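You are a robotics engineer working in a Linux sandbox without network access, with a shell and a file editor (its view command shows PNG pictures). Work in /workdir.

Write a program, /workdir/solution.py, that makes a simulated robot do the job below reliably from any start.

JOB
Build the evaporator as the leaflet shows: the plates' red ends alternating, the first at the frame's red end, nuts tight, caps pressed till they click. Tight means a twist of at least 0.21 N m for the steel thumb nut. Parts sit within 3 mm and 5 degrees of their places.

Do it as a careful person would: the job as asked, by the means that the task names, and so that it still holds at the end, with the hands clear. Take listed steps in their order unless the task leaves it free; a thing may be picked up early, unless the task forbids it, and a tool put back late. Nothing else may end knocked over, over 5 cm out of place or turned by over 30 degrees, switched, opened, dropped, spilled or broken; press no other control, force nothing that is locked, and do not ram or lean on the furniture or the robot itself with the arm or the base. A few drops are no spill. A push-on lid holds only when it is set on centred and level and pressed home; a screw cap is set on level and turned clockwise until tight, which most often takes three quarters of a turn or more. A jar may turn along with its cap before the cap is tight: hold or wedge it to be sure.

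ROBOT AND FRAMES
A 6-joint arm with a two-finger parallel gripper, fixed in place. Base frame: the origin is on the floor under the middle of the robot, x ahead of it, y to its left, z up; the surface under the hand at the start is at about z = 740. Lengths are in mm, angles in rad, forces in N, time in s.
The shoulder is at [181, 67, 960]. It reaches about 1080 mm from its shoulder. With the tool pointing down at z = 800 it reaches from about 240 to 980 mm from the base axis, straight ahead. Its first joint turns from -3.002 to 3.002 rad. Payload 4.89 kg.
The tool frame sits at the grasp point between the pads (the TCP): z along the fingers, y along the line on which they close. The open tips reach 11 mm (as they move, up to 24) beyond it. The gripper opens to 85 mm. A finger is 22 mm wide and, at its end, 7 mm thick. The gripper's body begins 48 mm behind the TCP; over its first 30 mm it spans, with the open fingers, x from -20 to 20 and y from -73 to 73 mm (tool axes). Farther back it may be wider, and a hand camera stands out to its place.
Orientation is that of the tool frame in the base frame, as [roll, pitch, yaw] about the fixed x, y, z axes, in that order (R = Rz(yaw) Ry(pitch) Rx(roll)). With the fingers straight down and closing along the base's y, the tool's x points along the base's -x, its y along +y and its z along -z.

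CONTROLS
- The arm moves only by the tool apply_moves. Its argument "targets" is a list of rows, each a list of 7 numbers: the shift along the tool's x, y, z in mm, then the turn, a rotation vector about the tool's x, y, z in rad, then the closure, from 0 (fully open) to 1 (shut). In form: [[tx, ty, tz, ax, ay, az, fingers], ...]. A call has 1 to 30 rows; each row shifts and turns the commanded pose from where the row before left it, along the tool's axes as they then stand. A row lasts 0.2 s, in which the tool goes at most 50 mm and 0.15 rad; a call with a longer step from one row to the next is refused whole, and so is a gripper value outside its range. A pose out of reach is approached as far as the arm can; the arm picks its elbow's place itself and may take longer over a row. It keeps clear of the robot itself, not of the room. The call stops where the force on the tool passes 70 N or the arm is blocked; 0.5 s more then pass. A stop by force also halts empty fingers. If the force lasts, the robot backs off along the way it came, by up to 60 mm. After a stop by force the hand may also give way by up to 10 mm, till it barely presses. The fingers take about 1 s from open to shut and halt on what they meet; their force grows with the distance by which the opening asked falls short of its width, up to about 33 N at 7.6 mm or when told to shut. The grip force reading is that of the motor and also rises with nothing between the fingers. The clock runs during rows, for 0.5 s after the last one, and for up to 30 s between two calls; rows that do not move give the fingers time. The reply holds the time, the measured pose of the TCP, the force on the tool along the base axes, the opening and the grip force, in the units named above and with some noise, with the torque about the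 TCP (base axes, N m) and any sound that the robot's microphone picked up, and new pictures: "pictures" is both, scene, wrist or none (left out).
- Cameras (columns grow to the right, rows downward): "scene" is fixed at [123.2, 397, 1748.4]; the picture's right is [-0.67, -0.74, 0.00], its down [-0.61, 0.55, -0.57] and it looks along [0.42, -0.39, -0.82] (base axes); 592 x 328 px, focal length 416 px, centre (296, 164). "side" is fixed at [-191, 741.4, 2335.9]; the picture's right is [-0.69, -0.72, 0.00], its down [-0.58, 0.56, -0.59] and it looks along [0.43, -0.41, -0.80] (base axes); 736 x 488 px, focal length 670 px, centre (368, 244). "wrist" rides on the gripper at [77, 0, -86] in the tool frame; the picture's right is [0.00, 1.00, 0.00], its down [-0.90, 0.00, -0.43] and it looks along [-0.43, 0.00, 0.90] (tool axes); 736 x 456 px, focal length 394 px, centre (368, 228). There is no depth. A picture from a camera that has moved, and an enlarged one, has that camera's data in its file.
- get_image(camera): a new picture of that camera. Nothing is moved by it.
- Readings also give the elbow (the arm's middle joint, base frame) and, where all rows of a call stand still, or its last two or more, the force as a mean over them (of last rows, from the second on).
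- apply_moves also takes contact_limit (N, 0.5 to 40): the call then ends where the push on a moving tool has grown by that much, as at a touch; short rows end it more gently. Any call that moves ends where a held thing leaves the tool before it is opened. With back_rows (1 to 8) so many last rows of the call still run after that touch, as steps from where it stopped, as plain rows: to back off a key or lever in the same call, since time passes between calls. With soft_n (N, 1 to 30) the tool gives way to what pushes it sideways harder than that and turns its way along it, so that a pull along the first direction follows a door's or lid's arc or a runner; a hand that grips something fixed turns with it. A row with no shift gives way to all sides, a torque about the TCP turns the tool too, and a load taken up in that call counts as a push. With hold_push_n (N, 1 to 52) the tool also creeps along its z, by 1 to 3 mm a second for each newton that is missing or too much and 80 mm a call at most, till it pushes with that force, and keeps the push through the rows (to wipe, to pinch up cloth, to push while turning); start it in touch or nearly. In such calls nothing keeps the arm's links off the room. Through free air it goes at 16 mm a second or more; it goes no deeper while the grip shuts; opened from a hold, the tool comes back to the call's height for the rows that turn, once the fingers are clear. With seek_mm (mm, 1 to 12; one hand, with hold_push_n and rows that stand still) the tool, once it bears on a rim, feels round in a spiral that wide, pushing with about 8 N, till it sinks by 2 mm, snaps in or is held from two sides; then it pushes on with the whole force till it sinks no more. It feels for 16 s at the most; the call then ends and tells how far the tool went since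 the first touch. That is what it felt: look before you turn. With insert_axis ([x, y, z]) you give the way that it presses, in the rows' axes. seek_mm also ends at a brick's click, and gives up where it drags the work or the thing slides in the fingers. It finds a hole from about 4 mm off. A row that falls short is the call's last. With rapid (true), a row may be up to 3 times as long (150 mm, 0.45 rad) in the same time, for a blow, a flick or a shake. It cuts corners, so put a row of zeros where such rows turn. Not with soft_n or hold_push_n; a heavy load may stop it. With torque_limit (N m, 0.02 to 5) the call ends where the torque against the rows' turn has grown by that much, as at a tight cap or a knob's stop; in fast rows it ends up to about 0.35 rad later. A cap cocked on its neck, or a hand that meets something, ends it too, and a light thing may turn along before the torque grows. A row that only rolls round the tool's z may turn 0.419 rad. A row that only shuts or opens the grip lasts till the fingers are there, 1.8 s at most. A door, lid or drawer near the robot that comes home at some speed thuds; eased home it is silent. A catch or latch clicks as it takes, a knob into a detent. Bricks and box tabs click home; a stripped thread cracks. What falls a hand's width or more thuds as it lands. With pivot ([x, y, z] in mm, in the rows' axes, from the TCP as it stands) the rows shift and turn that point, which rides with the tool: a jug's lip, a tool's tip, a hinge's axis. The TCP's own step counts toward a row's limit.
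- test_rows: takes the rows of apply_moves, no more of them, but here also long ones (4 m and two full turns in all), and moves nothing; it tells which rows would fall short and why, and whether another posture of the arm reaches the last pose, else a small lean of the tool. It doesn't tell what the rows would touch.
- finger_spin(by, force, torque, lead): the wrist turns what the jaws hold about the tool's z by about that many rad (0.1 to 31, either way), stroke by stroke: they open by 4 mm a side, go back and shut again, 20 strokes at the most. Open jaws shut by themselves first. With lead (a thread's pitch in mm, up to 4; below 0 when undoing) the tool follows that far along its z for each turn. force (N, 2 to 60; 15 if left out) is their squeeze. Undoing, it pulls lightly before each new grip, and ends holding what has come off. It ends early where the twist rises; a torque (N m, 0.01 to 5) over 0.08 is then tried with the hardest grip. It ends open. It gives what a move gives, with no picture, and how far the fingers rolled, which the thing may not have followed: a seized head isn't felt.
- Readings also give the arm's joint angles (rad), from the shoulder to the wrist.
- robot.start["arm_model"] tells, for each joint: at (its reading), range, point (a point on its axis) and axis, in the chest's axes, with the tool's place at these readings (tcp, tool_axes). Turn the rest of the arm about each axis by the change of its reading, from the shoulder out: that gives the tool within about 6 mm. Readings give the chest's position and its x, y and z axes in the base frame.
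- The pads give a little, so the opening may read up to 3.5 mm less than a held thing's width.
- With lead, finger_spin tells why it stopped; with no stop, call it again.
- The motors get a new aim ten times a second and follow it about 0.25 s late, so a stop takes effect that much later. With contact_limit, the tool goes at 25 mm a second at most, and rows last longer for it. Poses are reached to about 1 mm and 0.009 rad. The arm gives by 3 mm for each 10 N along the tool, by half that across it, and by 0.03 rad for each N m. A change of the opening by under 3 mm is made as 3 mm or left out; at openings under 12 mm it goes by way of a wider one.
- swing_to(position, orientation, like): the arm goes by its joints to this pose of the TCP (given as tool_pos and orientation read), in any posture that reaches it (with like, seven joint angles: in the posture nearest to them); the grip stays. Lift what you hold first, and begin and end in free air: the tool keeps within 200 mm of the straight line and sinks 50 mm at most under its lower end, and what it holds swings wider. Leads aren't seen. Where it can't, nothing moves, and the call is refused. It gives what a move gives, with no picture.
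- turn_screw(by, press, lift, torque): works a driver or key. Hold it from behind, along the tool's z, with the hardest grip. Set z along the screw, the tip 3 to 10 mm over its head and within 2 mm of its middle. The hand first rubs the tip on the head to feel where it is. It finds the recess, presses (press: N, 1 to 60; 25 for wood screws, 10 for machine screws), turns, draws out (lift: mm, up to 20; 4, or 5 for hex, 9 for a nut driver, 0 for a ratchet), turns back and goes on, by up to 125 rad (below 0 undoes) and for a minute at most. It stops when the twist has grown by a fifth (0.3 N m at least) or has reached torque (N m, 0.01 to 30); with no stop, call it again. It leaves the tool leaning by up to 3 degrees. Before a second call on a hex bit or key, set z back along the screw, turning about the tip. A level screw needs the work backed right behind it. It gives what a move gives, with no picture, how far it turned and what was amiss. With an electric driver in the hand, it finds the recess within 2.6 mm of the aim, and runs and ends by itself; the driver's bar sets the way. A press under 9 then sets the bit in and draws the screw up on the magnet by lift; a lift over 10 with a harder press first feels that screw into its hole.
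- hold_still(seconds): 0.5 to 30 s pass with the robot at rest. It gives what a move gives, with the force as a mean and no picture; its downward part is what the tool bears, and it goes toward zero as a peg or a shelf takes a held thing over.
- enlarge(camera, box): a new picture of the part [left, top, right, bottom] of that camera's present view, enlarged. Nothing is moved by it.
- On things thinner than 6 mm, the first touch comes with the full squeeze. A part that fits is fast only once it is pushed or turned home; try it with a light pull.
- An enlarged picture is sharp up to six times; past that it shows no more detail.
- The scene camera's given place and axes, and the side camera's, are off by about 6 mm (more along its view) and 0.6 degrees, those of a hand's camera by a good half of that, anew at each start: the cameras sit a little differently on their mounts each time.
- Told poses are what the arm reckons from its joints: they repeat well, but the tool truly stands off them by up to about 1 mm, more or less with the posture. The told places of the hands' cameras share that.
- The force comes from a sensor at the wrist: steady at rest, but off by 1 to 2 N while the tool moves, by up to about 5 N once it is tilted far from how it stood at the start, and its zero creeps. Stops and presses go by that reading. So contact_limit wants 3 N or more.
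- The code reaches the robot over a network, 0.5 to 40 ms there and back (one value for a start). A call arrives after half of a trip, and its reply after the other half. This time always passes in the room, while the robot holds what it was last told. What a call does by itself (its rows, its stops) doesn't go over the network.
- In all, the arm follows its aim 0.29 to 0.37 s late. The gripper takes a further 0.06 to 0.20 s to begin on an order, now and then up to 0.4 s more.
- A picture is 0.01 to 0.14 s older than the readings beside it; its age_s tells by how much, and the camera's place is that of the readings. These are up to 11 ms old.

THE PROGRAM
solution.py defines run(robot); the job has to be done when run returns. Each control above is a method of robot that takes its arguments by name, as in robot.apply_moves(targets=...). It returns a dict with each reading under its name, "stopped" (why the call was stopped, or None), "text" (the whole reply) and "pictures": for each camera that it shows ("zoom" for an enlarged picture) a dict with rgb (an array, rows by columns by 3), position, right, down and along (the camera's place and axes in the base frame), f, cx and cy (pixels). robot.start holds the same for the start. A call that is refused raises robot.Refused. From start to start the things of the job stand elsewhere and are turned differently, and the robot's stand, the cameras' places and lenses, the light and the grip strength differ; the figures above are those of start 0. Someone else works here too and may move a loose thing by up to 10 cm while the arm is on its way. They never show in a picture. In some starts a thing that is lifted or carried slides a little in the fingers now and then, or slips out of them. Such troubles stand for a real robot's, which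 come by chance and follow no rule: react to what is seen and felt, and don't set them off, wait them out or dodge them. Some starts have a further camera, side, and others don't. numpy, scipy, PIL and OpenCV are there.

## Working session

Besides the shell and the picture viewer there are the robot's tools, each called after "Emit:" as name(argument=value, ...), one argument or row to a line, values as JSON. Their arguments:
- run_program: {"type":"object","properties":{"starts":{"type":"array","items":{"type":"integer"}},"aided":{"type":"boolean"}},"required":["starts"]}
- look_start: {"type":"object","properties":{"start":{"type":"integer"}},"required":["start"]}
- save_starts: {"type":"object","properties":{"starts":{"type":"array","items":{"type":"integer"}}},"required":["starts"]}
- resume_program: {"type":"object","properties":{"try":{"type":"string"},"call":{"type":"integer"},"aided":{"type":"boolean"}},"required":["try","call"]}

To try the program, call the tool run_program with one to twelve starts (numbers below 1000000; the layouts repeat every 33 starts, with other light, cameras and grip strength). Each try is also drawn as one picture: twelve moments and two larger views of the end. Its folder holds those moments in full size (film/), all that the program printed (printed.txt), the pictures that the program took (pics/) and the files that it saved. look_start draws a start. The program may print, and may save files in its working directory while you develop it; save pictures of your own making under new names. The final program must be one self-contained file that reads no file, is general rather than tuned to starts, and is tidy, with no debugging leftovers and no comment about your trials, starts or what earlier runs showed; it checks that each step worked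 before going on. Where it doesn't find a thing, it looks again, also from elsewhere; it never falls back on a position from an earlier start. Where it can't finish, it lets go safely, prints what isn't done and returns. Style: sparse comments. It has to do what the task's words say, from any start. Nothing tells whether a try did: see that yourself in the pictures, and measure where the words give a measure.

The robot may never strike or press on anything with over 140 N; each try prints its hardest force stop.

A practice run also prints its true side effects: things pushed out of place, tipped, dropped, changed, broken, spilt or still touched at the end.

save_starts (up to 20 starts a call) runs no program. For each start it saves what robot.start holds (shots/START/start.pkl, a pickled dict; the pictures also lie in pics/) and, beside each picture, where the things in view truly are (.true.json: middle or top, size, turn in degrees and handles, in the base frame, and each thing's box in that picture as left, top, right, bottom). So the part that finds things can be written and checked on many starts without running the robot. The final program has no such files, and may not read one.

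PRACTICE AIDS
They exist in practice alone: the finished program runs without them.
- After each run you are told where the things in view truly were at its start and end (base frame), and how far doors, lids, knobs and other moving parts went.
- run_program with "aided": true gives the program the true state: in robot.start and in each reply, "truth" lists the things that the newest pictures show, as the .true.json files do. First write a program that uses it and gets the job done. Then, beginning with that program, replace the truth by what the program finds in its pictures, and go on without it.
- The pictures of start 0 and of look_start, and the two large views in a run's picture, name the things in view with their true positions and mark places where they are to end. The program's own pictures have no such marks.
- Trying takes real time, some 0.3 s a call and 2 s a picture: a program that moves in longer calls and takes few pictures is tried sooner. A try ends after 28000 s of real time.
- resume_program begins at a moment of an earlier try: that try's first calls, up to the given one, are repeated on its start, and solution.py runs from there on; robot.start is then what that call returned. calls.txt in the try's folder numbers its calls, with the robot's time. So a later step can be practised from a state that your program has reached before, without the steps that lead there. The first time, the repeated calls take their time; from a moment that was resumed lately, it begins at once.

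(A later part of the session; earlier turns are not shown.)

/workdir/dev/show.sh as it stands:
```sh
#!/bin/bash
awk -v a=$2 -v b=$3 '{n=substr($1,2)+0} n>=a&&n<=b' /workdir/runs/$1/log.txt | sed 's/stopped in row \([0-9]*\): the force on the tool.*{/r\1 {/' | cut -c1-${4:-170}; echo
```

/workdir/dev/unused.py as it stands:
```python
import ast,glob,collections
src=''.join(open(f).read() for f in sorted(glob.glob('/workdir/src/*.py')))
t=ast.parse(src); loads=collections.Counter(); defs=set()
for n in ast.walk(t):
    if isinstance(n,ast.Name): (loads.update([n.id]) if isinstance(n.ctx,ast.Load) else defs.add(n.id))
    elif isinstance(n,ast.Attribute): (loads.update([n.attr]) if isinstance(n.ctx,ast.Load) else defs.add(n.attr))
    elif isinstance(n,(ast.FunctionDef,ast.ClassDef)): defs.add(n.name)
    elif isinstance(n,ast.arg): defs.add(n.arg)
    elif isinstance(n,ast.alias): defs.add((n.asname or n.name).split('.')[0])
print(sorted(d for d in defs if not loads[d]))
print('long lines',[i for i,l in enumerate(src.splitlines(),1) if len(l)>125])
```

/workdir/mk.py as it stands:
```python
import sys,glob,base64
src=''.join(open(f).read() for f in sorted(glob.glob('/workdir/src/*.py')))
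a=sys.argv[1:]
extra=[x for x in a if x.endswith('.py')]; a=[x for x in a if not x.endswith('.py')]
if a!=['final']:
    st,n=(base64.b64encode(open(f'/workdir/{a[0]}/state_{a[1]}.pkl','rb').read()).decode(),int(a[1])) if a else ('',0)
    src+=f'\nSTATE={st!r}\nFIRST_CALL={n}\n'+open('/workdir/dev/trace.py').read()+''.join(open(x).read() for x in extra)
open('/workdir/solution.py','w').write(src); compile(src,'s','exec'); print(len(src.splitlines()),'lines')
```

```bash
cd /workdir; dev/show.sh 048_start78 700 1200 220 | head -60; grep -n "" runs/048_start78/calls.txt | sed -n 715,740p | cut -c1-160
```

```text
[710 0.0s] STEP cap 4
[716 1025.0s] SEARCHED cap 6 [('lying cap', '[ 690.4 -528.5  754. ] y95.7 tilt0.0')]
[716 1025.0s]  take lying cap [ 690.4 -528.5  754. ] y95.7 tilt0.0
[718 1030.3s]  take -> False share 0.59 n 26 firm 9 z 754.0 gap 30.8 lean 0.41 roll 2.32
[718 1030.3s]  take cap [ 687.5 -528.5  754. ] y0.0 tilt0.0
[720 1038.0s]  take -> False share 0.25 n 12 firm 5 z 754.0 gap 39.9 lean 0.90 roll -0.96
[720 1038.0s]  take lying cap [ 689.6 -527.9  754. ] y93.7 tilt0.0
[730 1055.9s]    ! {'contact_limit': 6} [711.7, -529.4, 818.5] F [1.7, 1.1, 7.1] gap 31.9 r3 {}
[732 1057.5s]  take -> False share 0.61 n 27 firm 5 z 754.0 gap 30.8 lean 0.40 roll 2.40
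[761 1115.3s]    ! {} [-11.3, -628.4, 1060.2] F [0.6, 0.0, -0.6] gap 85.1  {'out of reach, approached as far as the arm can': "row 3 (row 3: the arm would meet the robot's body; short by 22.0 mm and 0.035 rad)"}
[797 1167.7s] SEARCHED cap 65 [('lying cap', '[ 690.2 -527.1  754. ] y92.0 tilt0.0')]
[797 1167.7s]  take lying cap [ 690.2 -527.1  754. ] y92.0 tilt0.0
[808 1181.3s]    ! {'contact_limit': 6} [712.1, -527.2, 819.0] F [0.7, -0.5, 6.5] gap 31.9 r3 {}
[810 1183.3s]  take -> False share 0.64 n 28 firm 5 z 754.0 gap 31.2 lean 0.39 roll 2.36
[839 1223.9s]    ! {} [-11.2, -628.6, 1060.1] F [0.5, 0.1, -0.3] gap 85.1  {'out of reach, approached as far as the arm can': "row 3 (row 3: the arm would meet the robot's body; short by 22.0 mm and 0.035 rad)"}
[875 1260.5s] HUNCH None
[904 1306.8s]    ! {} [-11.1, -628.1, 1059.3] F [0.5, 0.3, -0.1] gap 85.1  {'out of reach, approached as far as the arm can': "row 3 (row 3: the arm would meet the robot's body; short by 22.0 mm and 0.035 rad)"}
[940 1358.6s] SEARCHED cap 65 [('lying cap', '[ 689.9 -526.8  754. ] y90.3 tilt0.0')]
[940 1358.6s]  take lying cap [ 689.9 -526.8  754. ] y90.3 tilt0.0
[951 1372.1s]    ! {'contact_limit': 6} [712.8, -527.0, 818.8] F [0.7, -0.1, 6.0] gap 31.5 r3 {}
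[953 1373.6s]  take -> False share 0.57 n 25 firm 5 z 754.0 gap 31.5 lean 0.39 roll 2.33
[982 1431.2s]    ! {} [-11.0, -626.8, 1060.2] F [0.5, 0.5, -0.4] gap 85.1  {'out of reach, approached as far as the arm can': "row 3 (row 3: the arm would meet the robot's body; short by 23.0 mm and 0.035 rad)"}
[1018 1483.7s] SEARCHED cap 65 [('lying cap', '[ 690.4 -527.7  754. ] y90.3 tilt0.0')]
[1018 1483.7s]  take lying cap [ 690.4 -527.7  754. ] y90.3 tilt0.0
[1029 1500.1s]    ! {'contact_limit': 6} [713.1, -525.8, 818.8] F [0.4, 0.5, 7.0] gap 32.3 r3 {}
[1031 1501.6s]  take -> False share 0.64 n 28 firm 5 z 754.0 gap 31.2 lean 0.40 roll 2.29
[1060 1558.4s]    ! {} [-10.3, -627.9, 1059.7] F [-0.6, 0.5, -0.6] gap 85.1  {'out of reach, approached as far as the arm can': "row 3 (row 3: the arm would meet the robot's body; short by 22.0 mm and 0.035 rad)"}
[1096 1611.7s] SEARCHED cap 65 [('lying cap', '[ 690.4 -527.4  754. ] y-87.2 tilt0.0')]
[1096 1611.7s]  take lying cap [ 690.4 -527.4  754. ] y-87.2 tilt0.0
[1103 1628.9s]    ! {} [690.5, -545.4, 821.9] F [-12.6, 10.2, 40.0] gap 36.5  {'out of reach, approached as far as the arm can': 'row 1 (row 1: joint 3 at its end (1 is at the shoulder); short by 6.0 mm and 0.0 rad)'}
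[1105 1630.6s]  take -> False share 0.32 n 14 firm 2 z 754.0 gap 31.2 lean 0.40 roll -2.72
[1134 1685.2s]    ! {} [-10.8, -627.4, 1059.2] F [-0.1, 0.0, 0.4] gap 84.7  {'out of reach, approached as far as the arm can': "row 3 (row 3: the arm would meet the robot's body; short by 23.0 mm and 0.035 rad)"}
[1170 1739.3s] SEARCHED cap 65 [('lying cap', '[ 690.2 -527.2  754. ] y91.9 tilt0.0')]
[1170 1739.3s]  take lying cap [ 690.2 -527.2  754. ] y91.9 tilt0.0
[1174 1748.3s]    ! {} [711.1, -521.9, 823.2] F [-0.2, 0.7, 2.0] gap 31.2  {'out of reach, approached as far as the arm can': 'row 2 (row 2: joint 3 at its end (1 is at the shoulder); short by 11.0 mm and 0.0 rad)'}
[1176 1749.3s]    ! {} [709.2, -520.9, 844.3] F [-0.5, -0.3, -0.2] gap 31.2  {'out of reach, approached as far as the arm can': 'row 2 (row 2: joint 3 at its end (1 is at the shoulder); short by 8.0 mm and 0.0 rad)'}
[1176 1749.3s]  take -> False share 0.59 n 26 firm 5 z 754.0 gap 31.2 lean 0.49 roll 2.30

715:715 1025.0 s apply_moves
716:716 1025.0 s get_image
717:717 1030.3 s apply_moves
718:718 1030.3 s get_image
719:719 1038.0 s apply_moves
720:720 1038.0 s get_image
721:721 1047.2 s apply_moves
722:722 1047.2 s get_image
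723:723 1049.5 s apply_moves
724:724 1050.7 s apply_moves
725:725 1051.7 s apply_moves
726:726 1052.7 s apply_moves
727:727 1053.7 s apply_moves
728:728 1054.7 s apply_moves
729:729 1054.7 s get_image
730:730 1055.9 s apply_moves
731:731 1055.9 s get_image
732:732 1057.5 s apply_moves
733:733 1062.0 s apply_moves
734:734 1062.0 s get_image
735:735 1067.6 s apply_moves
736:736 1067.6 s get_image
737:737 1073.1 s apply_moves
738:738 1073.2 s get_image
739:739 1079.2 s apply_moves
740:740 1082.0 s apply_moves
```

```bash
cd /workdir; mkdir -p /tmp/src_v11; cp src/*.py /tmp/src_v11/; ls /tmp/src_v10; cp /tmp/src_v10/*.py src/; python dev/unused.py; for s in 80 81 85 86; do echo == $s; tail -3 runs/046_start$s/printed.txt | cut -c1-1500; done
```

```text
a_arm.py
b_see.py
c_job.py
['_', '__init__', '__matmul__', 'run']
long lines []
== 80
The evaporator is built.
1400 slip chann@99 search chann@102+2 | drop | drop search nut@294+2 standup nut@312 | drop search nut@386+2 standup nut@399 | drop seated False@477 search nut@477+6 miss lying@485 search nut@485+2 miss nut@503 search nut@503+2 miss nut@518 search nut@518+9 miss lying@529 dislodge@529 search nut@603+25 miss lying@630 search nut@630+11 miss nut@643 search nut@643+11 miss nut@656 search nut@656+47 miss lying@705 dislodge@705 search nut@783+36 miss nut@821 miss nut@823 search nut@823+65 miss nut@897 search nut@897+44 miss lying@943 dislodge@943 search nut@1032+2 standup nut@1048 | drop search cap@1120+2 | drop search cap@1164+2 standup lying cap@1177 standup cap@1207 | drop search cap@1281+2 standup cap@1293 | drop search cap@1366+2
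== 81
The evaporator is built.
963 | drop | drop seated False@301 search nut@301+4 | drop search nut@341+2 standup nut@357 | drop search nut@423+2 | drop | drop | drop search cap@527+2 | drop seated False@582 search cap@582+2 miss lying@586 miss cap@588 search cap@588+4 miss cap@594 search cap@594+6 miss cap@602 dislodge@602 search cap@667+65 miss cap@734 search cap@734+65 miss cap@801 search cap@801+65 miss cap@872 search cap@872+65
== 85
The evaporator is built.
823 slip chann@210 search chann@213+2 | drop | miss nut@298 search nut@298+2 drop seated False@327 search nut@327+2 standup lying nut@340 | drop | drop search nut@414+2 standup nut@430 seek@483 | drop search cap@500+2 seek@519 | miss cap@526 search cap@526+9 miss cap@537 drop search cap@553+2 | drop search cap@599+2 | miss cap@631 search cap@631+65 standup lying cap@708 drop search cap@712+2 standup lying cap@727 standup cap@763
== 86
The evaporator is built.
1176 | drop search nut@253+2 | drop search nut@292+2 miss lying@296 search nut@296+2 miss lying@300 search nut@300+11 miss lying@313 search nut@313+15 | drop search nut@368+2 standup nut@384 | miss lying@438 search nut@438+61 miss lying@501 search nut@501+61 miss lying@564 search nut@564+61 miss lying@627 dislodge@627 search nut@711+2 drop seated False@737 search nut@737+2 miss nut@747 search nut@747+2 standup nut@763 | search cap@817+21 drop seated False@862 search cap@862+9 standup cap@881 | drop search cap@942+2 standup cap@958 | drop search cap@1028+2 | drop search cap@1070+2 miss cap@1074 standup lying cap@1085 standup cap@1115
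```

```bash
cd /workdir; dev/show.sh 046_start81 560 1200 190 | grep -v "robot's body\|would meet" | head -80
```

```text
[567 777.8s]    held True share 1.00 n 30 firm 9 z 739.8 moved [0.31, -0.37, -0.0] [-0.  0. -0.] gap 21.5
[569 782.0s]  take -> True share 1.00 n 30 firm 9 z 739.8 gap 21.5 lean 0.10 roll 0.22
[571 784.0s]    held True share 0.97 n 29 firm 8 z 849.7 moved [-0.04, -0.04, -0.0] [ 0. -0. -0.] gap 21.5
[571 784.0s]    frame True share 0.89 n 62 firm 20 z 796.0 off [0.64, 0.23, 0.0] moved [0.0, 0.0] 0.0
[571 784.0s]    post share 1.00 n 32 firm 15 z 740.0 off [0.86, 0.0, -0.0]
[571 784.0s] DROP at row 2 of 3 [ 656.2 -415.6  884.1]
[572 786.0s] DROPPED [ 624.5 -378.3  883.2]
[575 789.9s] PUT ASIDE at [ 624.4 -378.2  884.2]
[576 789.9s]    frame False share 0.73 n 40 firm 12 z 796.0 off [3.97, 3.71, 0.0] moved [0.0, 0.0] 0.0
[578 791.2s]    frame True share 0.90 n 75 firm 16 z 796.4 off [0.99, 0.72, 0.37] moved [0.0, 0.0] 0.0
[580 794.4s]    frame True share 0.93 n 76 firm 14 z 795.7 off [1.2, 0.25, -0.33] moved [0.0, 0.0] 0.0
[582 799.6s]    frame True share 0.98 n 64 firm 3 z 795.5 off [0.44, -0.53, -0.47] moved [0.0, 0.0] 0.0
[582 799.6s]  seated False share 0.54 n 26 firm 9 z 810.5 [ 6.3 -0.  -0. ] r[0. 0. 0.]
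[584 802.7s] SEARCHED cap 2 [('cap', '[ 633.  -386.8  802. ] y0.0 tilt0.0'), ('lying cap', '[ 633.2 -385.8  802. ] y41.1 tilt0.0')]
[584 802.7s]  take lying cap [ 633.2 -385.8  802. ] y41.1 tilt0.0
[586 805.9s]  take -> False share 0.36 n 16 firm 4 z 802.0 gap 31.3 lean 0.20 roll 0.07
[586 805.9s]  take cap [ 633.6 -390.   802. ] y0.0 tilt0.0
[588 808.6s]  take -> False share 0.52 n 25 firm 9 z 802.0 gap 40.0 lean 0.00 roll 0.51
[592 818.4s] SEARCHED cap 4 [('cap', '[ 631.1 -367.9  802. ] y0.0 tilt0.0')]
[592 818.4s]  take cap [ 631.1 -367.9  802. ] y0.0 tilt0.0
[594 823.2s]  take -> False share 0.19 n 9 firm 2 z 802.0 gap 39.7 lean 0.80 roll -0.65
[600 838.9s] SEARCHED cap 6 [('cap', '[ 629.8 -369.7  802. ] y0.0 tilt0.0'), ('cap', '[ 617.7 -387.4  802. ] y-0.0 tilt0.0')]
[600 838.9s]  take cap [ 629.8 -369.7  802. ] y0.0 tilt0.0
[602 844.8s]  take -> False share 0.40 n 19 firm 4 z 802.0 gap 39.7 lean 0.70 roll 1.94
[667 926.4s] HUNCH None
[732 1019.9s] SEARCHED cap 65 [('cap', '[ 634.1 -369.5  802. ] y0.0 tilt0.0')]
[732 1019.9s]  take cap [ 634.1 -369.5  802. ] y0.0 tilt0.0
[734 1024.7s]  take -> False share 0.00 n 0 firm 0 z 802.0 gap 39.7 lean 0.90 roll -0.58
[799 1125.7s] SEARCHED cap 65 [('cap', '[ 634.1 -369.3  802. ] y0.0 tilt0.0')]
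[799 1125.7s]  take cap [ 634.1 -369.3  802. ] y0.0 tilt0.0
[801 1130.1s]  take -> False share 0.02 n 1 firm 0 z 802.0 gap 40.3 lean 0.90 roll -0.33
[866 1234.2s] SEARCHED cap 65 [('cap', '[ 634.  -369.7  802. ] y-0.0 tilt0.0')]
[866 1234.2s]  take cap [ 634.  -369.7  802. ] y-0.0 tilt0.0
[872 1248.7s]  take -> False share 0.54 n 26 firm 9 z 802.0 gap 40.0 lean 0.00 roll -0.53
[937 1349.2s] SEARCHED cap 65 [('cap', '[ 635.5 -384.3  802. ] y0.0 tilt0.0')]
[937 1349.2s]  take cap [ 635.5 -384.3  802. ] y0.0 tilt0.0
[949 1370.0s]    held True share 0.76 n 16 firm 5 z 802.2 moved [-0.81, -0.32, -0.0] [ 0. -0. -0.] gap 20.9
[950 1371.4s]  take -> True share 0.76 n 16 firm 5 z 802.2 gap 20.9 lean 0.60 roll -2.87
[952 1376.6s]    held True share 1.00 n 19 firm 4 z 860.2 moved [-0.28, 0.26, 10.12] [-0. -0. -0.] gap 20.9
[952 1376.6s]    frame True share 0.81 n 71 firm 23 z 795.4 off [0.64, 0.52, -0.64] moved [0.0, 0.0] 0.0
[952 1376.6s]    post share 1.00 n 32 firm 15 z 740.0 off [0.44, 0.61, 0.0]
[956 1382.8s]    ! {'contact_limit': 5} [630.7, -384.7, 837.1] F [0.2, 0.4, 0.4] gap 20.9 r8 {}
[956 1382.8s]  placed: over by [-0.2 -0.3  1.6] F [0.2 0.4 0.4]
[957 1385.5s]    ! {'contact_limit': 17} [631.1, -385.1, 835.9] F [0.1, 0.4, 1.6] gap 20.9 r11 {'heard': 'snap'}
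[960 1388.0s]    frame False share 0.92 n 48 firm 10 z 795.7 off [3.47, 2.99, -0.31] moved [0.0, 0.0] 0.0
[960 1388.0s]  seated True share 1.00 n 48 firm 24 z 810.5 [-0.6  0.3  0. ] r[ 0. -0. -0.]
[960 1388.0s]  sounds ['snap']
[963 1391.5s] END
```

```bash
cd /workdir; python mk.py; cat dev/chk.sh
```

```text
1658 lines
#!/bin/bash
for d in /workdir/runs/$1_start*; do echo "$(basename $d) snaps $(grep -c 'sounds.*snap' $d/log.txt) $(grep stroke $d/log.txt | tail -4 | sed 's/.*stroke \[\([0-9.]*\),.*/\1/' | tr '\n' ' ')"; done
```

Emit:
run_program(
  starts=[95,96,97,98,99,100,101,102,103,104,105,106],
)

```text
start 95: the program ran to its end; ended at 1198 s after 857 calls; force stops 0; side effects: none; picture: runs/049_start95/film.png
truly, at the start (base frame, mm): evaporator frame middle [390.0, -535.0, 780.0], turned -151.0 degrees; channel plate middle [424.0, -190.0, 756.0], turned -131.0 degrees; channel plate middle [62.0, -607.0, 756.0], turned -134.0 degrees; channel plate middle [485.0, -246.0, 756.0], turned -132.0 degrees; channel plate middle [122.0, -663.0, 756.0], turned -135.0 degrees; channel plate middle [547.0, -302.0, 756.0], turned -131.0 degrees; channel plate middle [183.0, -720.0, 756.0], turned -134.0 degrees; channel plate middle [608.0, -358.0, 756.0], turned -132.0 degrees; channel plate middle [243.0, -777.0, 756.0], turned -135.0 degrees; blue pressure plate middle [285.0, -395.0, 756.0], turned -138.0 degrees; steel thumb nut middle [563.0, -112.0, 748.0], turned 132.0 degrees; steel thumb nut middle [638.0, -197.0, 748.0], turned -4.0 degrees; steel thumb nut middle [746.0, -205.0, 748.0], turned -154.0 degrees; steel thumb nut middle [783.0, -461.0, 748.0], turned 71.0 degrees; yellow port cap middle [53.0, -823.0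, 749.0], turned -129.0 degrees; yellow port cap middle [23.0, -790.0, 749.0], turned -106.0 degrees
truly, at the end (base frame, mm): evaporator frame middle [390.0, -535.0, 780.0], turned -151.0 degrees; channel plate middle [390.0, -535.0, 766.0], turned -151.0 degrees; channel plate middle [390.0, -535.0, 777.0], turned 29.0 degrees; channel plate middle [390.0, -535.0, 769.0], turned 29.0 degrees; channel plate middle [389.0, -535.0, 785.0], turned 29.0 degrees; channel plate middle [390.0, -535.0, 773.0], turned -151.0 degrees; channel plate middle [390.0, -535.0, 789.0], turned -151.0 degrees; channel plate middle [390.0, -535.0, 781.0], turned -151.0 degrees; channel plate middle [389.0, -535.0, 792.0], turned 29.0 degrees; blue pressure plate middle [390.0, -535.0, 810.0], turned -151.0 degrees; steel thumb nut middle [397.0, -479.0, 808.0], turned 91.0 degrees; steel thumb nut middle [384.0, -591.0, 808.0], turned -45.0 degrees; steel thumb nut middle [339.0, -511.0, 808.0], turned 83.0 degrees; steel thumb nut middle [441.0, -559.0, 808.0], turned 50.0 degrees; yellow port cap middle [336.0, -580.0, 820.0], turned -79.0 degrees; yellow port cap middle [323.0, -557.0, 820.0], turned -93.0 degrees
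The evaporator is built.
857 miss cap@759 search cap@759+2 seek@781 seek@849

start 96: the program ran to its end; ended at 1359 s after 915 calls; force stops 0; side effects: none; picture: runs/049_start96/film.png
truly, at the start (base frame, mm): evaporator frame middle [604.0, -524.0, 780.0], turned -137.0 degrees; channel plate middle [630.0, -195.0, 756.0], turned -134.0 degrees; channel plate middle [297.0, -543.0, 756.0], turned -140.0 degrees; channel plate middle [689.0, -254.0, 756.0], turned -135.0 degrees; channel plate middle [352.0, -606.0, 756.0], turned -141.0 degrees; channel plate middle [747.0, -313.0, 756.0], turned -134.0 degrees; channel plate middle [406.0, -668.0, 756.0], turned -140.0 degrees; channel plate middle [805.0, -373.0, 756.0], turned -135.0 degrees; channel plate middle [461.0, -731.0, 756.0], turned -141.0 degrees; blue pressure plate middle [477.0, -381.0, 756.0], turned -134.0 degrees; steel thumb nut middle [721.0, -87.0, 748.0], turned -110.0 degrees; steel thumb nut middle [806.0, -131.0, 748.0], turned -101.0 degrees; steel thumb nut middle [923.0, -295.0, 748.0], turned 82.0 degrees; steel thumb nut middle [1006.0, -391.0, 748.0], turned -144.0 degrees; yellow port cap middle [155.0, -658.0, 749.0], turned -98.0 degrees; yellow port cap middle [208.0, -707.0, 749.0], turned 43.0 degrees
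truly, at the end (base frame, mm): evaporator frame middle [604.0, -524.0, 780.0], turned -137.0 degrees; channel plate middle [603.0, -525.0, 769.0], turned 43.0 degrees; channel plate middle [603.0, -525.0, 766.0], turned -137.0 degrees; channel plate middle [603.0, -525.0, 776.0], turned 43.0 degrees; channel plate middle [603.0, -524.0, 773.0], turned -137.0 degrees; channel plate middle [604.0, -524.0, 784.0], turned 43.0 degrees; channel plate middle [603.0, -525.0, 780.0], turned -137.0 degrees; channel plate middle [604.0, -524.0, 792.0], turned 43.0 degrees; channel plate middle [604.0, -524.0, 788.0], turned -137.0 degrees; blue pressure plate middle [603.0, -525.0, 810.0], turned -137.0 degrees; steel thumb nut middle [597.0, -468.0, 808.0], turned -137.0 degrees; steel thumb nut middle [611.0, -580.0, 808.0], turned -138.0 degrees; steel thumb nut middle [548.0, -513.0, 808.0], turned -117.0 degrees; steel thumb nut middle [659.0, -535.0, 808.0], turned -168.0 degrees; yellow port cap middle [543.0, -562.0, 820.0], turned -78.0 degrees; yellow port cap middle [561.0, -582.0, 820.0], turned 96.0 degrees
The evaporator is built.
915 slip press@233 search press@236+2 slip press@252 search press@255+2 slip cap@809 search cap@812+2 seek@884 seek@907

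start 97: the program ran to its end; ended at 1321 s after 885 calls; force stops 0; side effects: none; picture: runs/049_start97/film.png
truly, at the start (base frame, mm): evaporator frame middle [460.0, -450.0, 780.0], turned 50.0 degrees; channel plate middle [529.0, -142.0, 756.0], turned -134.0 degrees; channel plate middle [142.0, -548.0, 756.0], turned -125.0 degrees; channel plate middle [587.0, -201.0, 756.0], turned -135.0 degrees; channel plate middle [211.0, -593.0, 756.0], turned -126.0 degrees; channel plate middle [645.0, -261.0, 756.0], turned -134.0 degrees; channel plate middle [280.0, -639.0, 756.0], turned -125.0 degrees; channel plate middle [703.0, -320.0, 756.0], turned -135.0 degrees; channel plate middle [349.0, -685.0, 756.0], turned -126.0 degrees; blue pressure plate middle [363.0, -320.0, 756.0], turned -138.0 degrees; steel thumb nut middle [630.0, 6.0, 748.0], turned 145.0 degrees; steel thumb nut middle [817.0, -108.0, 748.0], turned 9.0 degrees; steel thumb nut middle [678.0, -72.0, 748.0], turned 156.0 degrees; steel thumb nut middle [781.0, -189.0, 748.0], turned 147.0 degrees; yellow port cap middle [85.0, -716.0, 749.0], turned 151.0 degrees; yellow port cap middle [48.0, -658.0, 749.0], turned -72.0 degrees
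truly, at the end (base frame, mm): evaporator frame middle [460.0, -450.0, 780.0], turned 50.0 degrees; channel plate middle [461.0, -450.0, 766.0], turned 50.0 degrees; channel plate middle [461.0, -450.0, 769.0], turned -130.0 degrees; channel plate middle [460.0, -450.0, 773.0], turned 50.0 degrees; channel plate middle [460.0, -450.0, 776.0], turned -130.0 degrees; channel plate middle [461.0, -450.0, 780.0], turned 50.0 degrees; channel plate middle [461.0, -450.0, 784.0], turned -130.0 degrees; channel plate middle [460.0, -450.0, 788.0], turned 50.0 degrees; channel plate middle [461.0, -449.0, 792.0], turned -130.0 degrees; blue pressure plate middle [459.0, -450.0, 810.0], turned -130.0 degrees; steel thumb nut middle [474.0, -505.0, 808.0], turned 105.0 degrees; steel thumb nut middle [404.0, -446.0, 808.0], turned 165.0 degrees; steel thumb nut middle [446.0, -395.0, 808.0], turned 126.0 degrees; steel thumb nut middle [517.0, -454.0, 808.0], turned -52.0 degrees; yellow port cap middle [493.0, -388.0, 820.0], turned -149.0 degrees; yellow port cap middle [514.0, -406.0, 820.0], turned -22.0 degrees
The evaporator is built.
885 aims2@58 aims2@197 seek@251 seek@856

start 98: the program ran to its end; ended at 1330 s after 856 calls; force stops 0; side effects: none; picture: runs/049_start98/film.png
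truly, at the start (base frame, mm): evaporator frame middle [608.0, -551.0, 780.0], turned -146.0 degrees; channel plate middle [640.0, -206.0, 756.0], turned -123.0 degrees; channel plate middle [290.0, -580.0, 756.0], turned -136.0 degrees; channel plate middle [708.0, -253.0, 756.0], turned -124.0 degrees; channel plate middle [349.0, -638.0, 756.0], turned -137.0 degrees; channel plate middle [776.0, -300.0, 756.0], turned -123.0 degrees; channel plate middle [408.0, -697.0, 756.0], turned -136.0 degrees; channel plate middle [844.0, -347.0, 756.0], turned -124.0 degrees; channel plate middle [466.0, -756.0, 756.0], turned -137.0 degrees; blue pressure plate middle [483.0, -392.0, 756.0], turned -133.0 degrees; steel thumb nut middle [791.0, -70.0, 748.0], turned 81.0 degrees; steel thumb nut middle [825.0, -109.0, 748.0], turned -139.0 degrees; steel thumb nut middle [934.0, -189.0, 748.0], turned 65.0 degrees; steel thumb nut middle [1008.0, -173.0, 748.0], turned 96.0 degrees; yellow port cap middle [291.0, -782.0, 749.0], turned 57.0 degrees; yellow port cap middle [353.0, -856.0, 749.0], turned 167.0 degrees
truly, at the end (base frame, mm): evaporator frame middle [608.0, -550.0, 780.0], turned -146.0 degrees; channel plate middle [608.0, -551.0, 766.0], turned -146.0 degrees; channel plate middle [608.0, -550.0, 773.0], turned -146.0 degrees; channel plate middle [608.0, -551.0, 776.0], turned 34.0 degrees; channel plate middle [608.0, -550.0, 780.0], turned -146.0 degrees; channel plate middle [607.0, -551.0, 784.0], turned 34.0 degrees; channel plate middle [608.0, -550.0, 792.0], turned 34.0 degrees; channel plate middle [607.0, -551.0, 788.0], turned -146.0 degrees; blue pressure plate middle [608.0, -550.0, 810.0], turned 34.0 degrees; steel thumb nut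 middle [610.0, -494.0, 808.0], turned 45.0 degrees; steel thumb nut middle [606.0, -607.0, 808.0], turned 174.0 degrees; steel thumb nut middle [555.0, -531.0, 808.0], turned -123.0 degrees; steel thumb nut middle [661.0, -570.0, 808.0], turned -90.0 degrees; yellow port cap middle [543.0, -577.0, 820.0], turned 71.0 degrees; yellow port cap middle [558.0, -599.0, 820.0], turned -139.0 degrees; yellow port cap middle [658.0, -500.0, 820.0], turned 44.0 degrees
The evaporator is built.
856 aims2@105 seek@237

start 99: the program ran to its end; ended at 1332 s after 878 calls; force stops 0; side effects: none; picture: runs/049_start99/film.png
truly, at the start (base frame, mm): evaporator frame middle [672.0, -93.0, 780.0], turned -75.0 degrees; channel plate middle [465.0, 155.0, 756.0], turned -89.0 degrees; channel plate middle [446.0, -332.0, 756.0], turned -95.0 degrees; channel plate middle [548.0, 155.0, 756.0], turned -89.0 degrees; channel plate middle [529.0, -337.0, 756.0], turned -96.0 degrees; channel plate middle [631.0, 155.0, 756.0], turned -89.0 degrees; channel plate middle [612.0, -343.0, 756.0], turned -95.0 degrees; channel plate middle [714.0, 155.0, 756.0], turned -89.0 degrees; channel plate middle [695.0, -348.0, 756.0], turned -96.0 degrees; blue pressure plate middle [475.0, -86.0, 756.0], turned -86.0 degrees; steel thumb nut middle [544.0, 369.0, 748.0], turned -76.0 degrees; steel thumb nut middle [598.0, 291.0, 748.0], turned -84.0 degrees; steel thumb nut middle [643.0, 359.0, 748.0], turned -44.0 degrees; steel thumb nut middle [830.0, 405.0, 748.0], turned -66.0 degrees; yellow port cap middle [452.0, -581.0, 749.0], turned 139.0 degrees; yellow port cap middle [624.0, -499.0, 749.0], turned -95.0 degrees
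truly, at the end (base frame, mm): evaporator frame middle [672.0, -93.0, 780.0], turned -75.0 degrees; channel plate middle [672.0, -93.0, 766.0], turned -75.0 degrees; channel plate middle [671.0, -93.0, 769.0], turned 105.0 degrees; channel plate middle [672.0, -93.0, 773.0], turned -75.0 degrees; channel plate middle [672.0, -94.0, 777.0], turned 105.0 degrees; channel plate middle [673.0, -94.0, 781.0], turned -75.0 degrees; channel plate middle [672.0, -94.0, 785.0], turned 105.0 degrees; channel plate middle [672.0, -93.0, 789.0], turned -75.0 degrees; channel plate middle [672.0, -94.0, 793.0], turned 105.0 degrees; blue pressure plate middle [672.0, -94.0, 811.0], turned -75.0 degrees; steel thumb nut middle [619.0, -73.0, 808.0], turned -101.0 degrees; steel thumb nut middle [725.0, -113.0, 808.0], turned -99.0 degrees; steel thumb nut middle [636.0, -137.0, 808.0], turned -92.0 degrees; steel thumb nut middle [708.0, -49.0, 808.0], turned -101.0 degrees; yellow port cap middle [677.0, -164.0, 820.0], turned -157.0 degrees; yellow port cap middle [641.0, -30.0, 820.0], turned -20.0 degrees
The evaporator is built.
878 seek@447 seek@870

start 100: the program ran to its end; ended at 1262 s after 863 calls; force stops 0; side effects: none; picture: runs/049_start100/film.png
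truly, at the start (base frame, mm): evaporator frame middle [447.0, -580.0, 780.0], turned -138.0 degrees; channel plate middle [485.0, -210.0, 756.0], turned -135.0 degrees; channel plate middle [120.0, -614.0, 756.0], turned -137.0 degrees; channel plate middle [543.0, -270.0, 756.0], turned -136.0 degrees; channel plate middle [179.0, -673.0, 756.0], turned -138.0 degrees; channel plate middle [600.0, -330.0, 756.0], turned -135.0 degrees; channel plate middle [237.0, -733.0, 756.0], turned -137.0 degrees; channel plate middle [658.0, -389.0, 756.0], turned -136.0 degrees; channel plate middle [295.0, -792.0, 756.0], turned -138.0 degrees; blue pressure plate middle [315.0, -475.0, 756.0], turned 62.0 degrees; steel thumb nut middle [605.0, -99.0, 748.0], turned 99.0 degrees; steel thumb nut middle [657.0, -179.0, 748.0], turned 173.0 degrees; steel thumb nut middle [719.0, -220.0, 748.0], turned 28.0 degrees; steel thumb nut middle [788.0, -267.0, 748.0], turned 114.0 degrees; yellow port cap middle [-9.0, -739.0, 749.0], turned -94.0 degrees; yellow port cap middle [9.0, -687.0, 749.0], turned 134.0 degrees
truly, at the end (base frame, mm): evaporator frame middle [447.0, -580.0, 780.0], turned -138.0 degrees; channel plate middle [447.0, -580.0, 766.0], turned -138.0 degrees; channel plate middle [447.0, -581.0, 773.0], turned -138.0 degrees; channel plate middle [447.0, -581.0, 769.0], turned 42.0 degrees; channel plate middle [447.0, -580.0, 780.0], turned -138.0 degrees; channel plate middle [447.0, -580.0, 776.0], turned 42.0 degrees; channel plate middle [446.0, -580.0, 788.0], turned -138.0 degrees; channel plate middle [447.0, -580.0, 784.0], turned 42.0 degrees; channel plate middle [447.0, -581.0, 792.0], turned 42.0 degrees; blue pressure plate middle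 [447.0, -581.0, 810.0], turned 42.0 degrees; steel thumb nut middle [441.0, -524.0, 808.0], turned 61.0 degrees; steel thumb nut middle [453.0, -636.0, 808.0], turned 135.0 degrees; steel thumb nut middle [392.0, -568.0, 808.0], turned -170.0 degrees; steel thumb nut middle [502.0, -593.0, 808.0], turned -62.0 degrees; yellow port cap middle [405.0, -637.0, 820.0], turned -31.0 degrees; yellow port cap middle [387.0, -616.0, 820.0], turned 176.0 degrees
The evaporator is built.
863

start 101: the program ran to its end; ended at 1298 s after 882 calls; force stops 0; side effects: none; picture: runs/049_start101/film.png
truly, at the start (base frame, mm): evaporator frame middle [455.0, -511.0, 780.0], turned 43.0 degrees; channel plate middle [509.0, -219.0, 756.0], turned -133.0 degrees; channel plate middle [155.0, -599.0, 756.0], turned -131.0 degrees; channel plate middle [568.0, -278.0, 756.0], turned -134.0 degrees; channel plate middle [219.0, -652.0, 756.0], turned -132.0 degrees; channel plate middle [627.0, -336.0, 756.0], turned -133.0 degrees; channel plate middle [283.0, -705.0, 756.0], turned -131.0 degrees; channel plate middle [685.0, -395.0, 756.0], turned -134.0 degrees; channel plate middle [347.0, -758.0, 756.0], turned -132.0 degrees; blue pressure plate middle [306.0, -406.0, 756.0], turned -135.0 degrees; steel thumb nut middle [738.0, -135.0, 748.0], turned 167.0 degrees; steel thumb nut middle [721.0, -239.0, 748.0], turned 59.0 degrees; steel thumb nut middle [811.0, -183.0, 748.0], turned 170.0 degrees; steel thumb nut middle [855.0, -366.0, 748.0], turned -107.0 degrees; yellow port cap middle [16.0, -722.0, 749.0], turned -17.0 degrees; yellow port cap middle [84.0, -758.0, 749.0], turned 155.0 degrees
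truly, at the end (base frame, mm): evaporator frame middle [455.0, -511.0, 780.0], turned 43.0 degrees; channel plate middle [456.0, -512.0, 766.0], turned 43.0 degrees; channel plate middle [455.0, -512.0, 773.0], turned 43.0 degrees; channel plate middle [455.0, -511.0, 769.0], turned -137.0 degrees; channel plate middle [455.0, -512.0, 780.0], turned 43.0 degrees; channel plate middle [455.0, -511.0, 776.0], turned -137.0 degrees; channel plate middle [455.0, -511.0, 784.0], turned -137.0 degrees; channel plate middle [455.0, -511.0, 788.0], turned 43.0 degrees; channel plate middle [455.0, -511.0, 792.0], turned -137.0 degrees; blue pressure plate middle [456.0, -511.0, 810.0], turned -136.0 degrees; steel thumb nut middle [463.0, -567.0, 808.0], turned 130.0 degrees; steel thumb nut middle [447.0, -455.0, 808.0], turned 33.0 degrees; steel thumb nut middle [511.0, -522.0, 808.0], turned 14.0 degrees; steel thumb nut middle [399.0, -501.0, 808.0], turned 78.0 degrees; yellow port cap middle [515.0, -473.0, 820.0], turned 27.0 degrees; yellow port cap middle [496.0, -453.0, 820.0], turned -151.0 degrees
The evaporator is built.
882 slip chann@124 search chann@127+2 miss nut@382 search nut@382+2 seek@800

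start 102: the program ran to its end; ended at 2657 s after 1523 calls; force stops 0; side effects: none; picture: runs/049_start102/film.png
truly, at the start (base frame, mm): evaporator frame middle [522.0, -605.0, 780.0], turned -138.0 degrees; channel plate middle [518.0, -260.0, 756.0], turned -124.0 degrees; channel plate middle [172.0, -618.0, 756.0], turned -135.0 degrees; channel plate middle [585.0, -309.0, 756.0], turned -125.0 degrees; channel plate middle [232.0, -676.0, 756.0], turned -136.0 degrees; channel plate middle [653.0, -357.0, 756.0], turned -124.0 degrees; channel plate middle [292.0, -733.0, 756.0], turned -135.0 degrees; channel plate middle [720.0, -406.0, 756.0], turned -125.0 degrees; channel plate middle [351.0, -791.0, 756.0], turned -136.0 degrees; blue pressure plate middle [396.0, -482.0, 756.0], turned -126.0 degrees; steel thumb nut middle [735.0, -207.0, 748.0], turned 125.0 degrees; steel thumb nut middle [922.0, -256.0, 748.0], turned 107.0 degrees; steel thumb nut middle [795.0, -245.0, 748.0], turned -72.0 degrees; steel thumb nut middle [877.0, -482.0, 748.0], turned -134.0 degrees; yellow port cap middle [145.0, -863.0, 749.0], turned -160.0 degrees; yellow port cap middle [206.0, -831.0, 749.0], turned -116.0 degrees
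truly, at the end (base frame, mm): evaporator frame middle [522.0, -605.0, 780.0], turned -139.0 degrees; channel plate middle [522.0, -604.0, 766.0], turned -139.0 degrees; channel plate middle [522.0, -604.0, 774.0], turned -139.0 degrees; channel plate middle [523.0, -605.0, 770.0], turned 42.0 degrees; channel plate middle [523.0, -605.0, 782.0], turned -139.0 degrees; channel plate middle [522.0, -605.0, 778.0], turned 42.0 degrees; channel plate middle [522.0, -606.0, 786.0], turned 41.0 degrees; channel plate middle [522.0, -605.0, 790.0], turned -139.0 degrees; channel plate middle [521.0, -605.0, 794.0], turned 41.0 degrees; blue pressure plate middle [523.0, -605.0, 812.0], turned -139.0 degrees; steel thumb nut middle [516.0, -548.0, 810.0], turned 63.0 degrees; steel thumb nut middle [467.0, -592.0, 810.0], turned -18.0 degrees; steel thumb nut middle [528.0, -661.0, 810.0], turned 180.0 degrees; steel thumb nut middle [913.0, -530.0, 748.0], turned -132.0 degrees; yellow port cap middle [145.0, -863.0, 749.0], turned -160.0 degrees; yellow port cap middle [206.0, -831.0, 749.0], turned -116.0 degrees
Stopped: no nut could be picked up. Not done: nut 4, tightening the nuts, cap 1, cap 2, cap 3, cap 4.
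1523 aims4@79 aims3@193 aims4@237 aims2@268 aims5@457 slip nut@496 search nut@499+2 seek@520 miss nut@719 search nut@719+2 search nut@721+2 search nut@723+2 dislodge@725 search nut@799+11 miss lying@812 miss lying@814 miss lying@816 miss lying@818 dislodge@818 search nut@893+2 search nut@895+2 search nut@897+17 search nut@914+11 miss lying@927 dislodge@927 miss lying@994 search nut@994+11 miss lying@1007 miss lying@1009 miss lying@1011 dislodge@1011 search nut@1091+17 search nut@1108+11 miss lying@1121 miss lying@1123 search nut@1123+17 miss lying@1142 dislodge@1142 search nut@1215+17 search nut@1232+11 miss lying@1245 search nut@1245+17 miss lying@1264 miss lying@1266 dislodge@1266 search nut@1355+17 search nut@1372+11 miss lying@1385 search nut@1385+9 miss lying@1396 search nut@1396+17 miss lying@1415 dislodge@1415 search nut@1488+28 miss lying@1518 miss lying@1520

start 103: the program ran to its end; ended at 1307 s after 878 calls; force stops 0; side effects: none; picture: runs/049_start103/film.png
truly, at the start (base frame, mm): evaporator frame middle [474.0, -464.0, 780.0], turned -139.0 degrees; channel plate middle [510.0, -134.0, 756.0], turned -133.0 degrees; channel plate middle [146.0, -484.0, 756.0], turned -138.0 degrees; channel plate middle [569.0, -193.0, 756.0], turned -134.0 degrees; channel plate middle [202.0, -544.0, 756.0], turned -139.0 degrees; channel plate middle [628.0, -251.0, 756.0], turned -133.0 degrees; channel plate middle [259.0, -605.0, 756.0], turned -138.0 degrees; channel plate middle [687.0, -309.0, 756.0], turned -134.0 degrees; channel plate middle [316.0, -666.0, 756.0], turned -139.0 degrees; blue pressure plate middle [374.0, -352.0, 756.0], turned 41.0 degrees; steel thumb nut middle [678.0, -48.0, 748.0], turned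 -47.0 degrees; steel thumb nut middle [762.0, -184.0, 748.0], turned -34.0 degrees; steel thumb nut middle [826.0, -246.0, 748.0], turned 108.0 degrees; steel thumb nut middle [935.0, -224.0, 748.0], turned -34.0 degrees; yellow port cap middle [140.0, -672.0, 749.0], turned -49.0 degrees; yellow port cap middle [111.0, -780.0, 749.0], turned -66.0 degrees
truly, at the end (base frame, mm): evaporator frame middle [474.0, -464.0, 780.0], turned -139.0 degrees; channel plate middle [473.0, -464.0, 766.0], turned -139.0 degrees; channel plate middle [473.0, -464.0, 769.0], turned 41.0 degrees; channel plate middle [473.0, -465.0, 773.0], turned -139.0 degrees; channel plate middle [474.0, -465.0, 777.0], turned 41.0 degrees; channel plate middle [473.0, -464.0, 781.0], turned -139.0 degrees; channel plate middle [473.0, -465.0, 785.0], turned 41.0 degrees; channel plate middle [473.0, -465.0, 789.0], turned -139.0 degrees; channel plate middle [473.0, -464.0, 792.0], turned 41.0 degrees; blue pressure plate middle [473.0, -465.0, 810.0], turned 41.0 degrees; steel thumb nut middle [469.0, -408.0, 808.0], turned -89.0 degrees; steel thumb nut middle [479.0, -521.0, 808.0], turned -73.0 degrees; steel thumb nut middle [419.0, -451.0, 808.0], turned -3.0 degrees; steel thumb nut middle [529.0, -477.0, 808.0], turned -141.0 degrees; yellow port cap middle [412.0, -500.0, 820.0], turned -18.0 degrees; yellow port cap middle [517.0, -409.0, 820.0], turned -9.0 degrees
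The evaporator is built.
878 miss nut@244 search nut@244+2

start 104: the program ran to its end; ended at 1332 s after 916 calls; force stops 0; side effects: none; picture: runs/049_start104/film.png
truly, at the start (base frame, mm): evaporator frame middle [463.0, -546.0, 780.0], turned -127.0 degrees; channel plate middle [511.0, -217.0, 756.0], turned -132.0 degrees; channel plate middle [145.0, -571.0, 756.0], turned -136.0 degrees; channel plate middle [571.0, -274.0, 756.0], turned -133.0 degrees; channel plate middle [203.0, -630.0, 756.0], turned -137.0 degrees; channel plate middle [632.0, -331.0, 756.0], turned -132.0 degrees; channel plate middle [262.0, -689.0, 756.0], turned -136.0 degrees; channel plate middle [692.0, -388.0, 756.0], turned -133.0 degrees; channel plate middle [320.0, -748.0, 756.0], turned -137.0 degrees; blue pressure plate middle [359.0, -395.0, 756.0], turned -135.0 degrees; steel thumb nut middle [638.0, -50.0, 748.0], turned 66.0 degrees; steel thumb nut middle [712.0, -174.0, 748.0], turned 5.0 degrees; steel thumb nut middle [888.0, -247.0, 748.0], turned -96.0 degrees; steel thumb nut middle [866.0, -402.0, 748.0], turned -179.0 degrees; yellow port cap middle [149.0, -763.0, 749.0], turned 153.0 degrees; yellow port cap middle [80.0, -843.0, 749.0], turned -24.0 degrees
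truly, at the end (base frame, mm): evaporator frame middle [463.0, -545.0, 780.0], turned -127.0 degrees; channel plate middle [463.0, -546.0, 766.0], turned -127.0 degrees; channel plate middle [463.0, -545.0, 769.0], turned 53.0 degrees; channel plate middle [463.0, -546.0, 773.0], turned -127.0 degrees; channel plate middle [463.0, -546.0, 776.0], turned 53.0 degrees; channel plate middle [463.0, -546.0, 780.0], turned -127.0 degrees; channel plate middle [463.0, -546.0, 784.0], turned 53.0 degrees; channel plate middle [462.0, -546.0, 788.0], turned -127.0 degrees; channel plate middle [463.0, -546.0, 792.0], turned 53.0 degrees; blue pressure plate middle [463.0, -545.0, 810.0], turned -127.0 degrees; steel thumb nut middle [446.0, -491.0, 808.0], turned 8.0 degrees; steel thumb nut middle [480.0, -599.0, 808.0], turned -11.0 degrees; steel thumb nut middle [406.0, -544.0, 808.0], turned 50.0 degrees; steel thumb nut middle [519.0, -547.0, 808.0], turned -1.0 degrees; yellow port cap middle [410.0, -592.0, 820.0], turned -174.0 degrees; yellow port cap middle [493.0, -481.0, 820.0], turned 49.0 degrees
The evaporator is built.
916 aims2@79 slip nut@252 search nut@255+2

start 105: the program ran to its end; ended at 1276 s after 826 calls; force stops 0; side effects: none; picture: runs/049_start105/film.png
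truly, at the start (base frame, mm): evaporator frame middle [501.0, -438.0, 780.0], turned -147.0 degrees; channel plate middle [539.0, -96.0, 756.0], turned -134.0 degrees; channel plate middle [209.0, -491.0, 756.0], turned -143.0 degrees; channel plate middle [597.0, -156.0, 756.0], turned -135.0 degrees; channel plate middle [261.0, -556.0, 756.0], turned -144.0 degrees; channel plate middle [655.0, -216.0, 756.0], turned -134.0 degrees; channel plate middle [313.0, -621.0, 756.0], turned -143.0 degrees; channel plate middle [712.0, -275.0, 756.0], turned -135.0 degrees; channel plate middle [364.0, -686.0, 756.0], turned -144.0 degrees; blue pressure plate middle [371.0, -301.0, 756.0], turned -129.0 degrees; steel thumb nut middle [742.0, 21.0, 748.0], turned -95.0 degrees; steel thumb nut middle [708.0, -46.0, 748.0], turned 68.0 degrees; steel thumb nut middle [830.0, -182.0, 748.0], turned -94.0 degrees; steel thumb nut middle [798.0, -377.0, 748.0], turned -143.0 degrees; yellow port cap middle [117.0, -626.0, 749.0], turned -68.0 degrees; yellow port cap middle [139.0, -739.0, 749.0], turned -76.0 degrees
truly, at the end (base frame, mm): evaporator frame middle [500.0, -437.0, 780.0], turned -147.0 degrees; channel plate middle [500.0, -438.0, 766.0], turned -147.0 degrees; channel plate middle [499.0, -438.0, 769.0], turned 33.0 degrees; channel plate middle [499.0, -437.0, 773.0], turned -147.0 degrees; channel plate middle [499.0, -437.0, 777.0], turned 33.0 degrees; channel plate middle [500.0, -438.0, 780.0], turned -147.0 degrees; channel plate middle [499.0, -437.0, 784.0], turned 33.0 degrees; channel plate middle [499.0, -437.0, 788.0], turned -147.0 degrees; channel plate middle [499.0, -437.0, 792.0], turned 33.0 degrees; blue pressure plate middle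 [500.0, -438.0, 810.0], turned -147.0 degrees; steel thumb nut middle [498.0, -494.0, 808.0], turned -151.0 degrees; steel thumb nut middle [502.0, -381.0, 808.0], turned 32.0 degrees; steel thumb nut middle [447.0, -417.0, 808.0], turned 94.0 degrees; steel thumb nut middle [553.0, -458.0, 808.0], turned 109.0 degrees; yellow port cap middle [435.0, -464.0, 820.0], turned -35.0 degrees; yellow port cap middle [550.0, -388.0, 820.0], turned -23.0 degrees
The evaporator is built.
826 seek@321

start 106: the program ran to its end; ended at 1368 s after 903 calls; force stops 0; side effects: none; picture: runs/049_start106/film.png
truly, at the start (base frame, mm): evaporator frame middle [494.0, -548.0, 780.0], turned -144.0 degrees; channel plate middle [545.0, -215.0, 756.0], turned -137.0 degrees; channel plate middle [132.0, -601.0, 756.0], turned -133.0 degrees; channel plate middle [600.0, -277.0, 756.0], turned -138.0 degrees; channel plate middle [194.0, -656.0, 756.0], turned -134.0 degrees; channel plate middle [656.0, -339.0, 756.0], turned -137.0 degrees; channel plate middle [256.0, -712.0, 756.0], turned -133.0 degrees; channel plate middle [711.0, -400.0, 756.0], turned -138.0 degrees; channel plate middle [318.0, -767.0, 756.0], turned -134.0 degrees; blue pressure plate middle [361.0, -402.0, 756.0], turned -131.0 degrees; steel thumb nut middle [676.0, -129.0, 748.0], turned -71.0 degrees; steel thumb nut middle [803.0, -170.0, 748.0], turned -79.0 degrees; steel thumb nut middle [712.0, -177.0, 748.0], turned -142.0 degrees; steel thumb nut middle [861.0, -298.0, 748.0], turned 146.0 degrees; yellow port cap middle [-7.0, -739.0, 749.0], turned 140.0 degrees; yellow port cap middle [76.0, -847.0, 749.0], turned -122.0 degrees
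truly, at the end (base frame, mm): evaporator frame middle [494.0, -548.0, 780.0], turned -144.0 degrees; channel plate middle [494.0, -548.0, 766.0], turned -144.0 degrees; channel plate middle [493.0, -549.0, 769.0], turned 36.0 degrees; channel plate middle [493.0, -548.0, 773.0], turned -144.0 degrees; channel plate middle [493.0, -548.0, 776.0], turned 36.0 degrees; channel plate middle [493.0, -548.0, 780.0], turned -144.0 degrees; channel plate middle [494.0, -548.0, 784.0], turned 36.0 degrees; channel plate middle [494.0, -548.0, 788.0], turned -144.0 degrees; channel plate middle [493.0, -548.0, 792.0], turned 36.0 degrees; blue pressure plate middle [494.0, -548.0, 810.0], turned -144.0 degrees; steel thumb nut middle [494.0, -604.0, 808.0], turned -83.0 degrees; steel thumb nut middle [440.0, -530.0, 808.0], turned 76.0 degrees; steel thumb nut middle [493.0, -491.0, 808.0], turned -175.0 degrees; steel thumb nut middle [548.0, -565.0, 808.0], turned -30.0 degrees; yellow port cap middle [431.0, -578.0, 820.0], turned 177.0 degrees; yellow port cap middle [542.0, -496.0, 820.0], turned -64.0 degrees
The evaporator is built.
903 aims2@173 slip nut@247 search nut@250+2 standup nut@323 seek@874
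```

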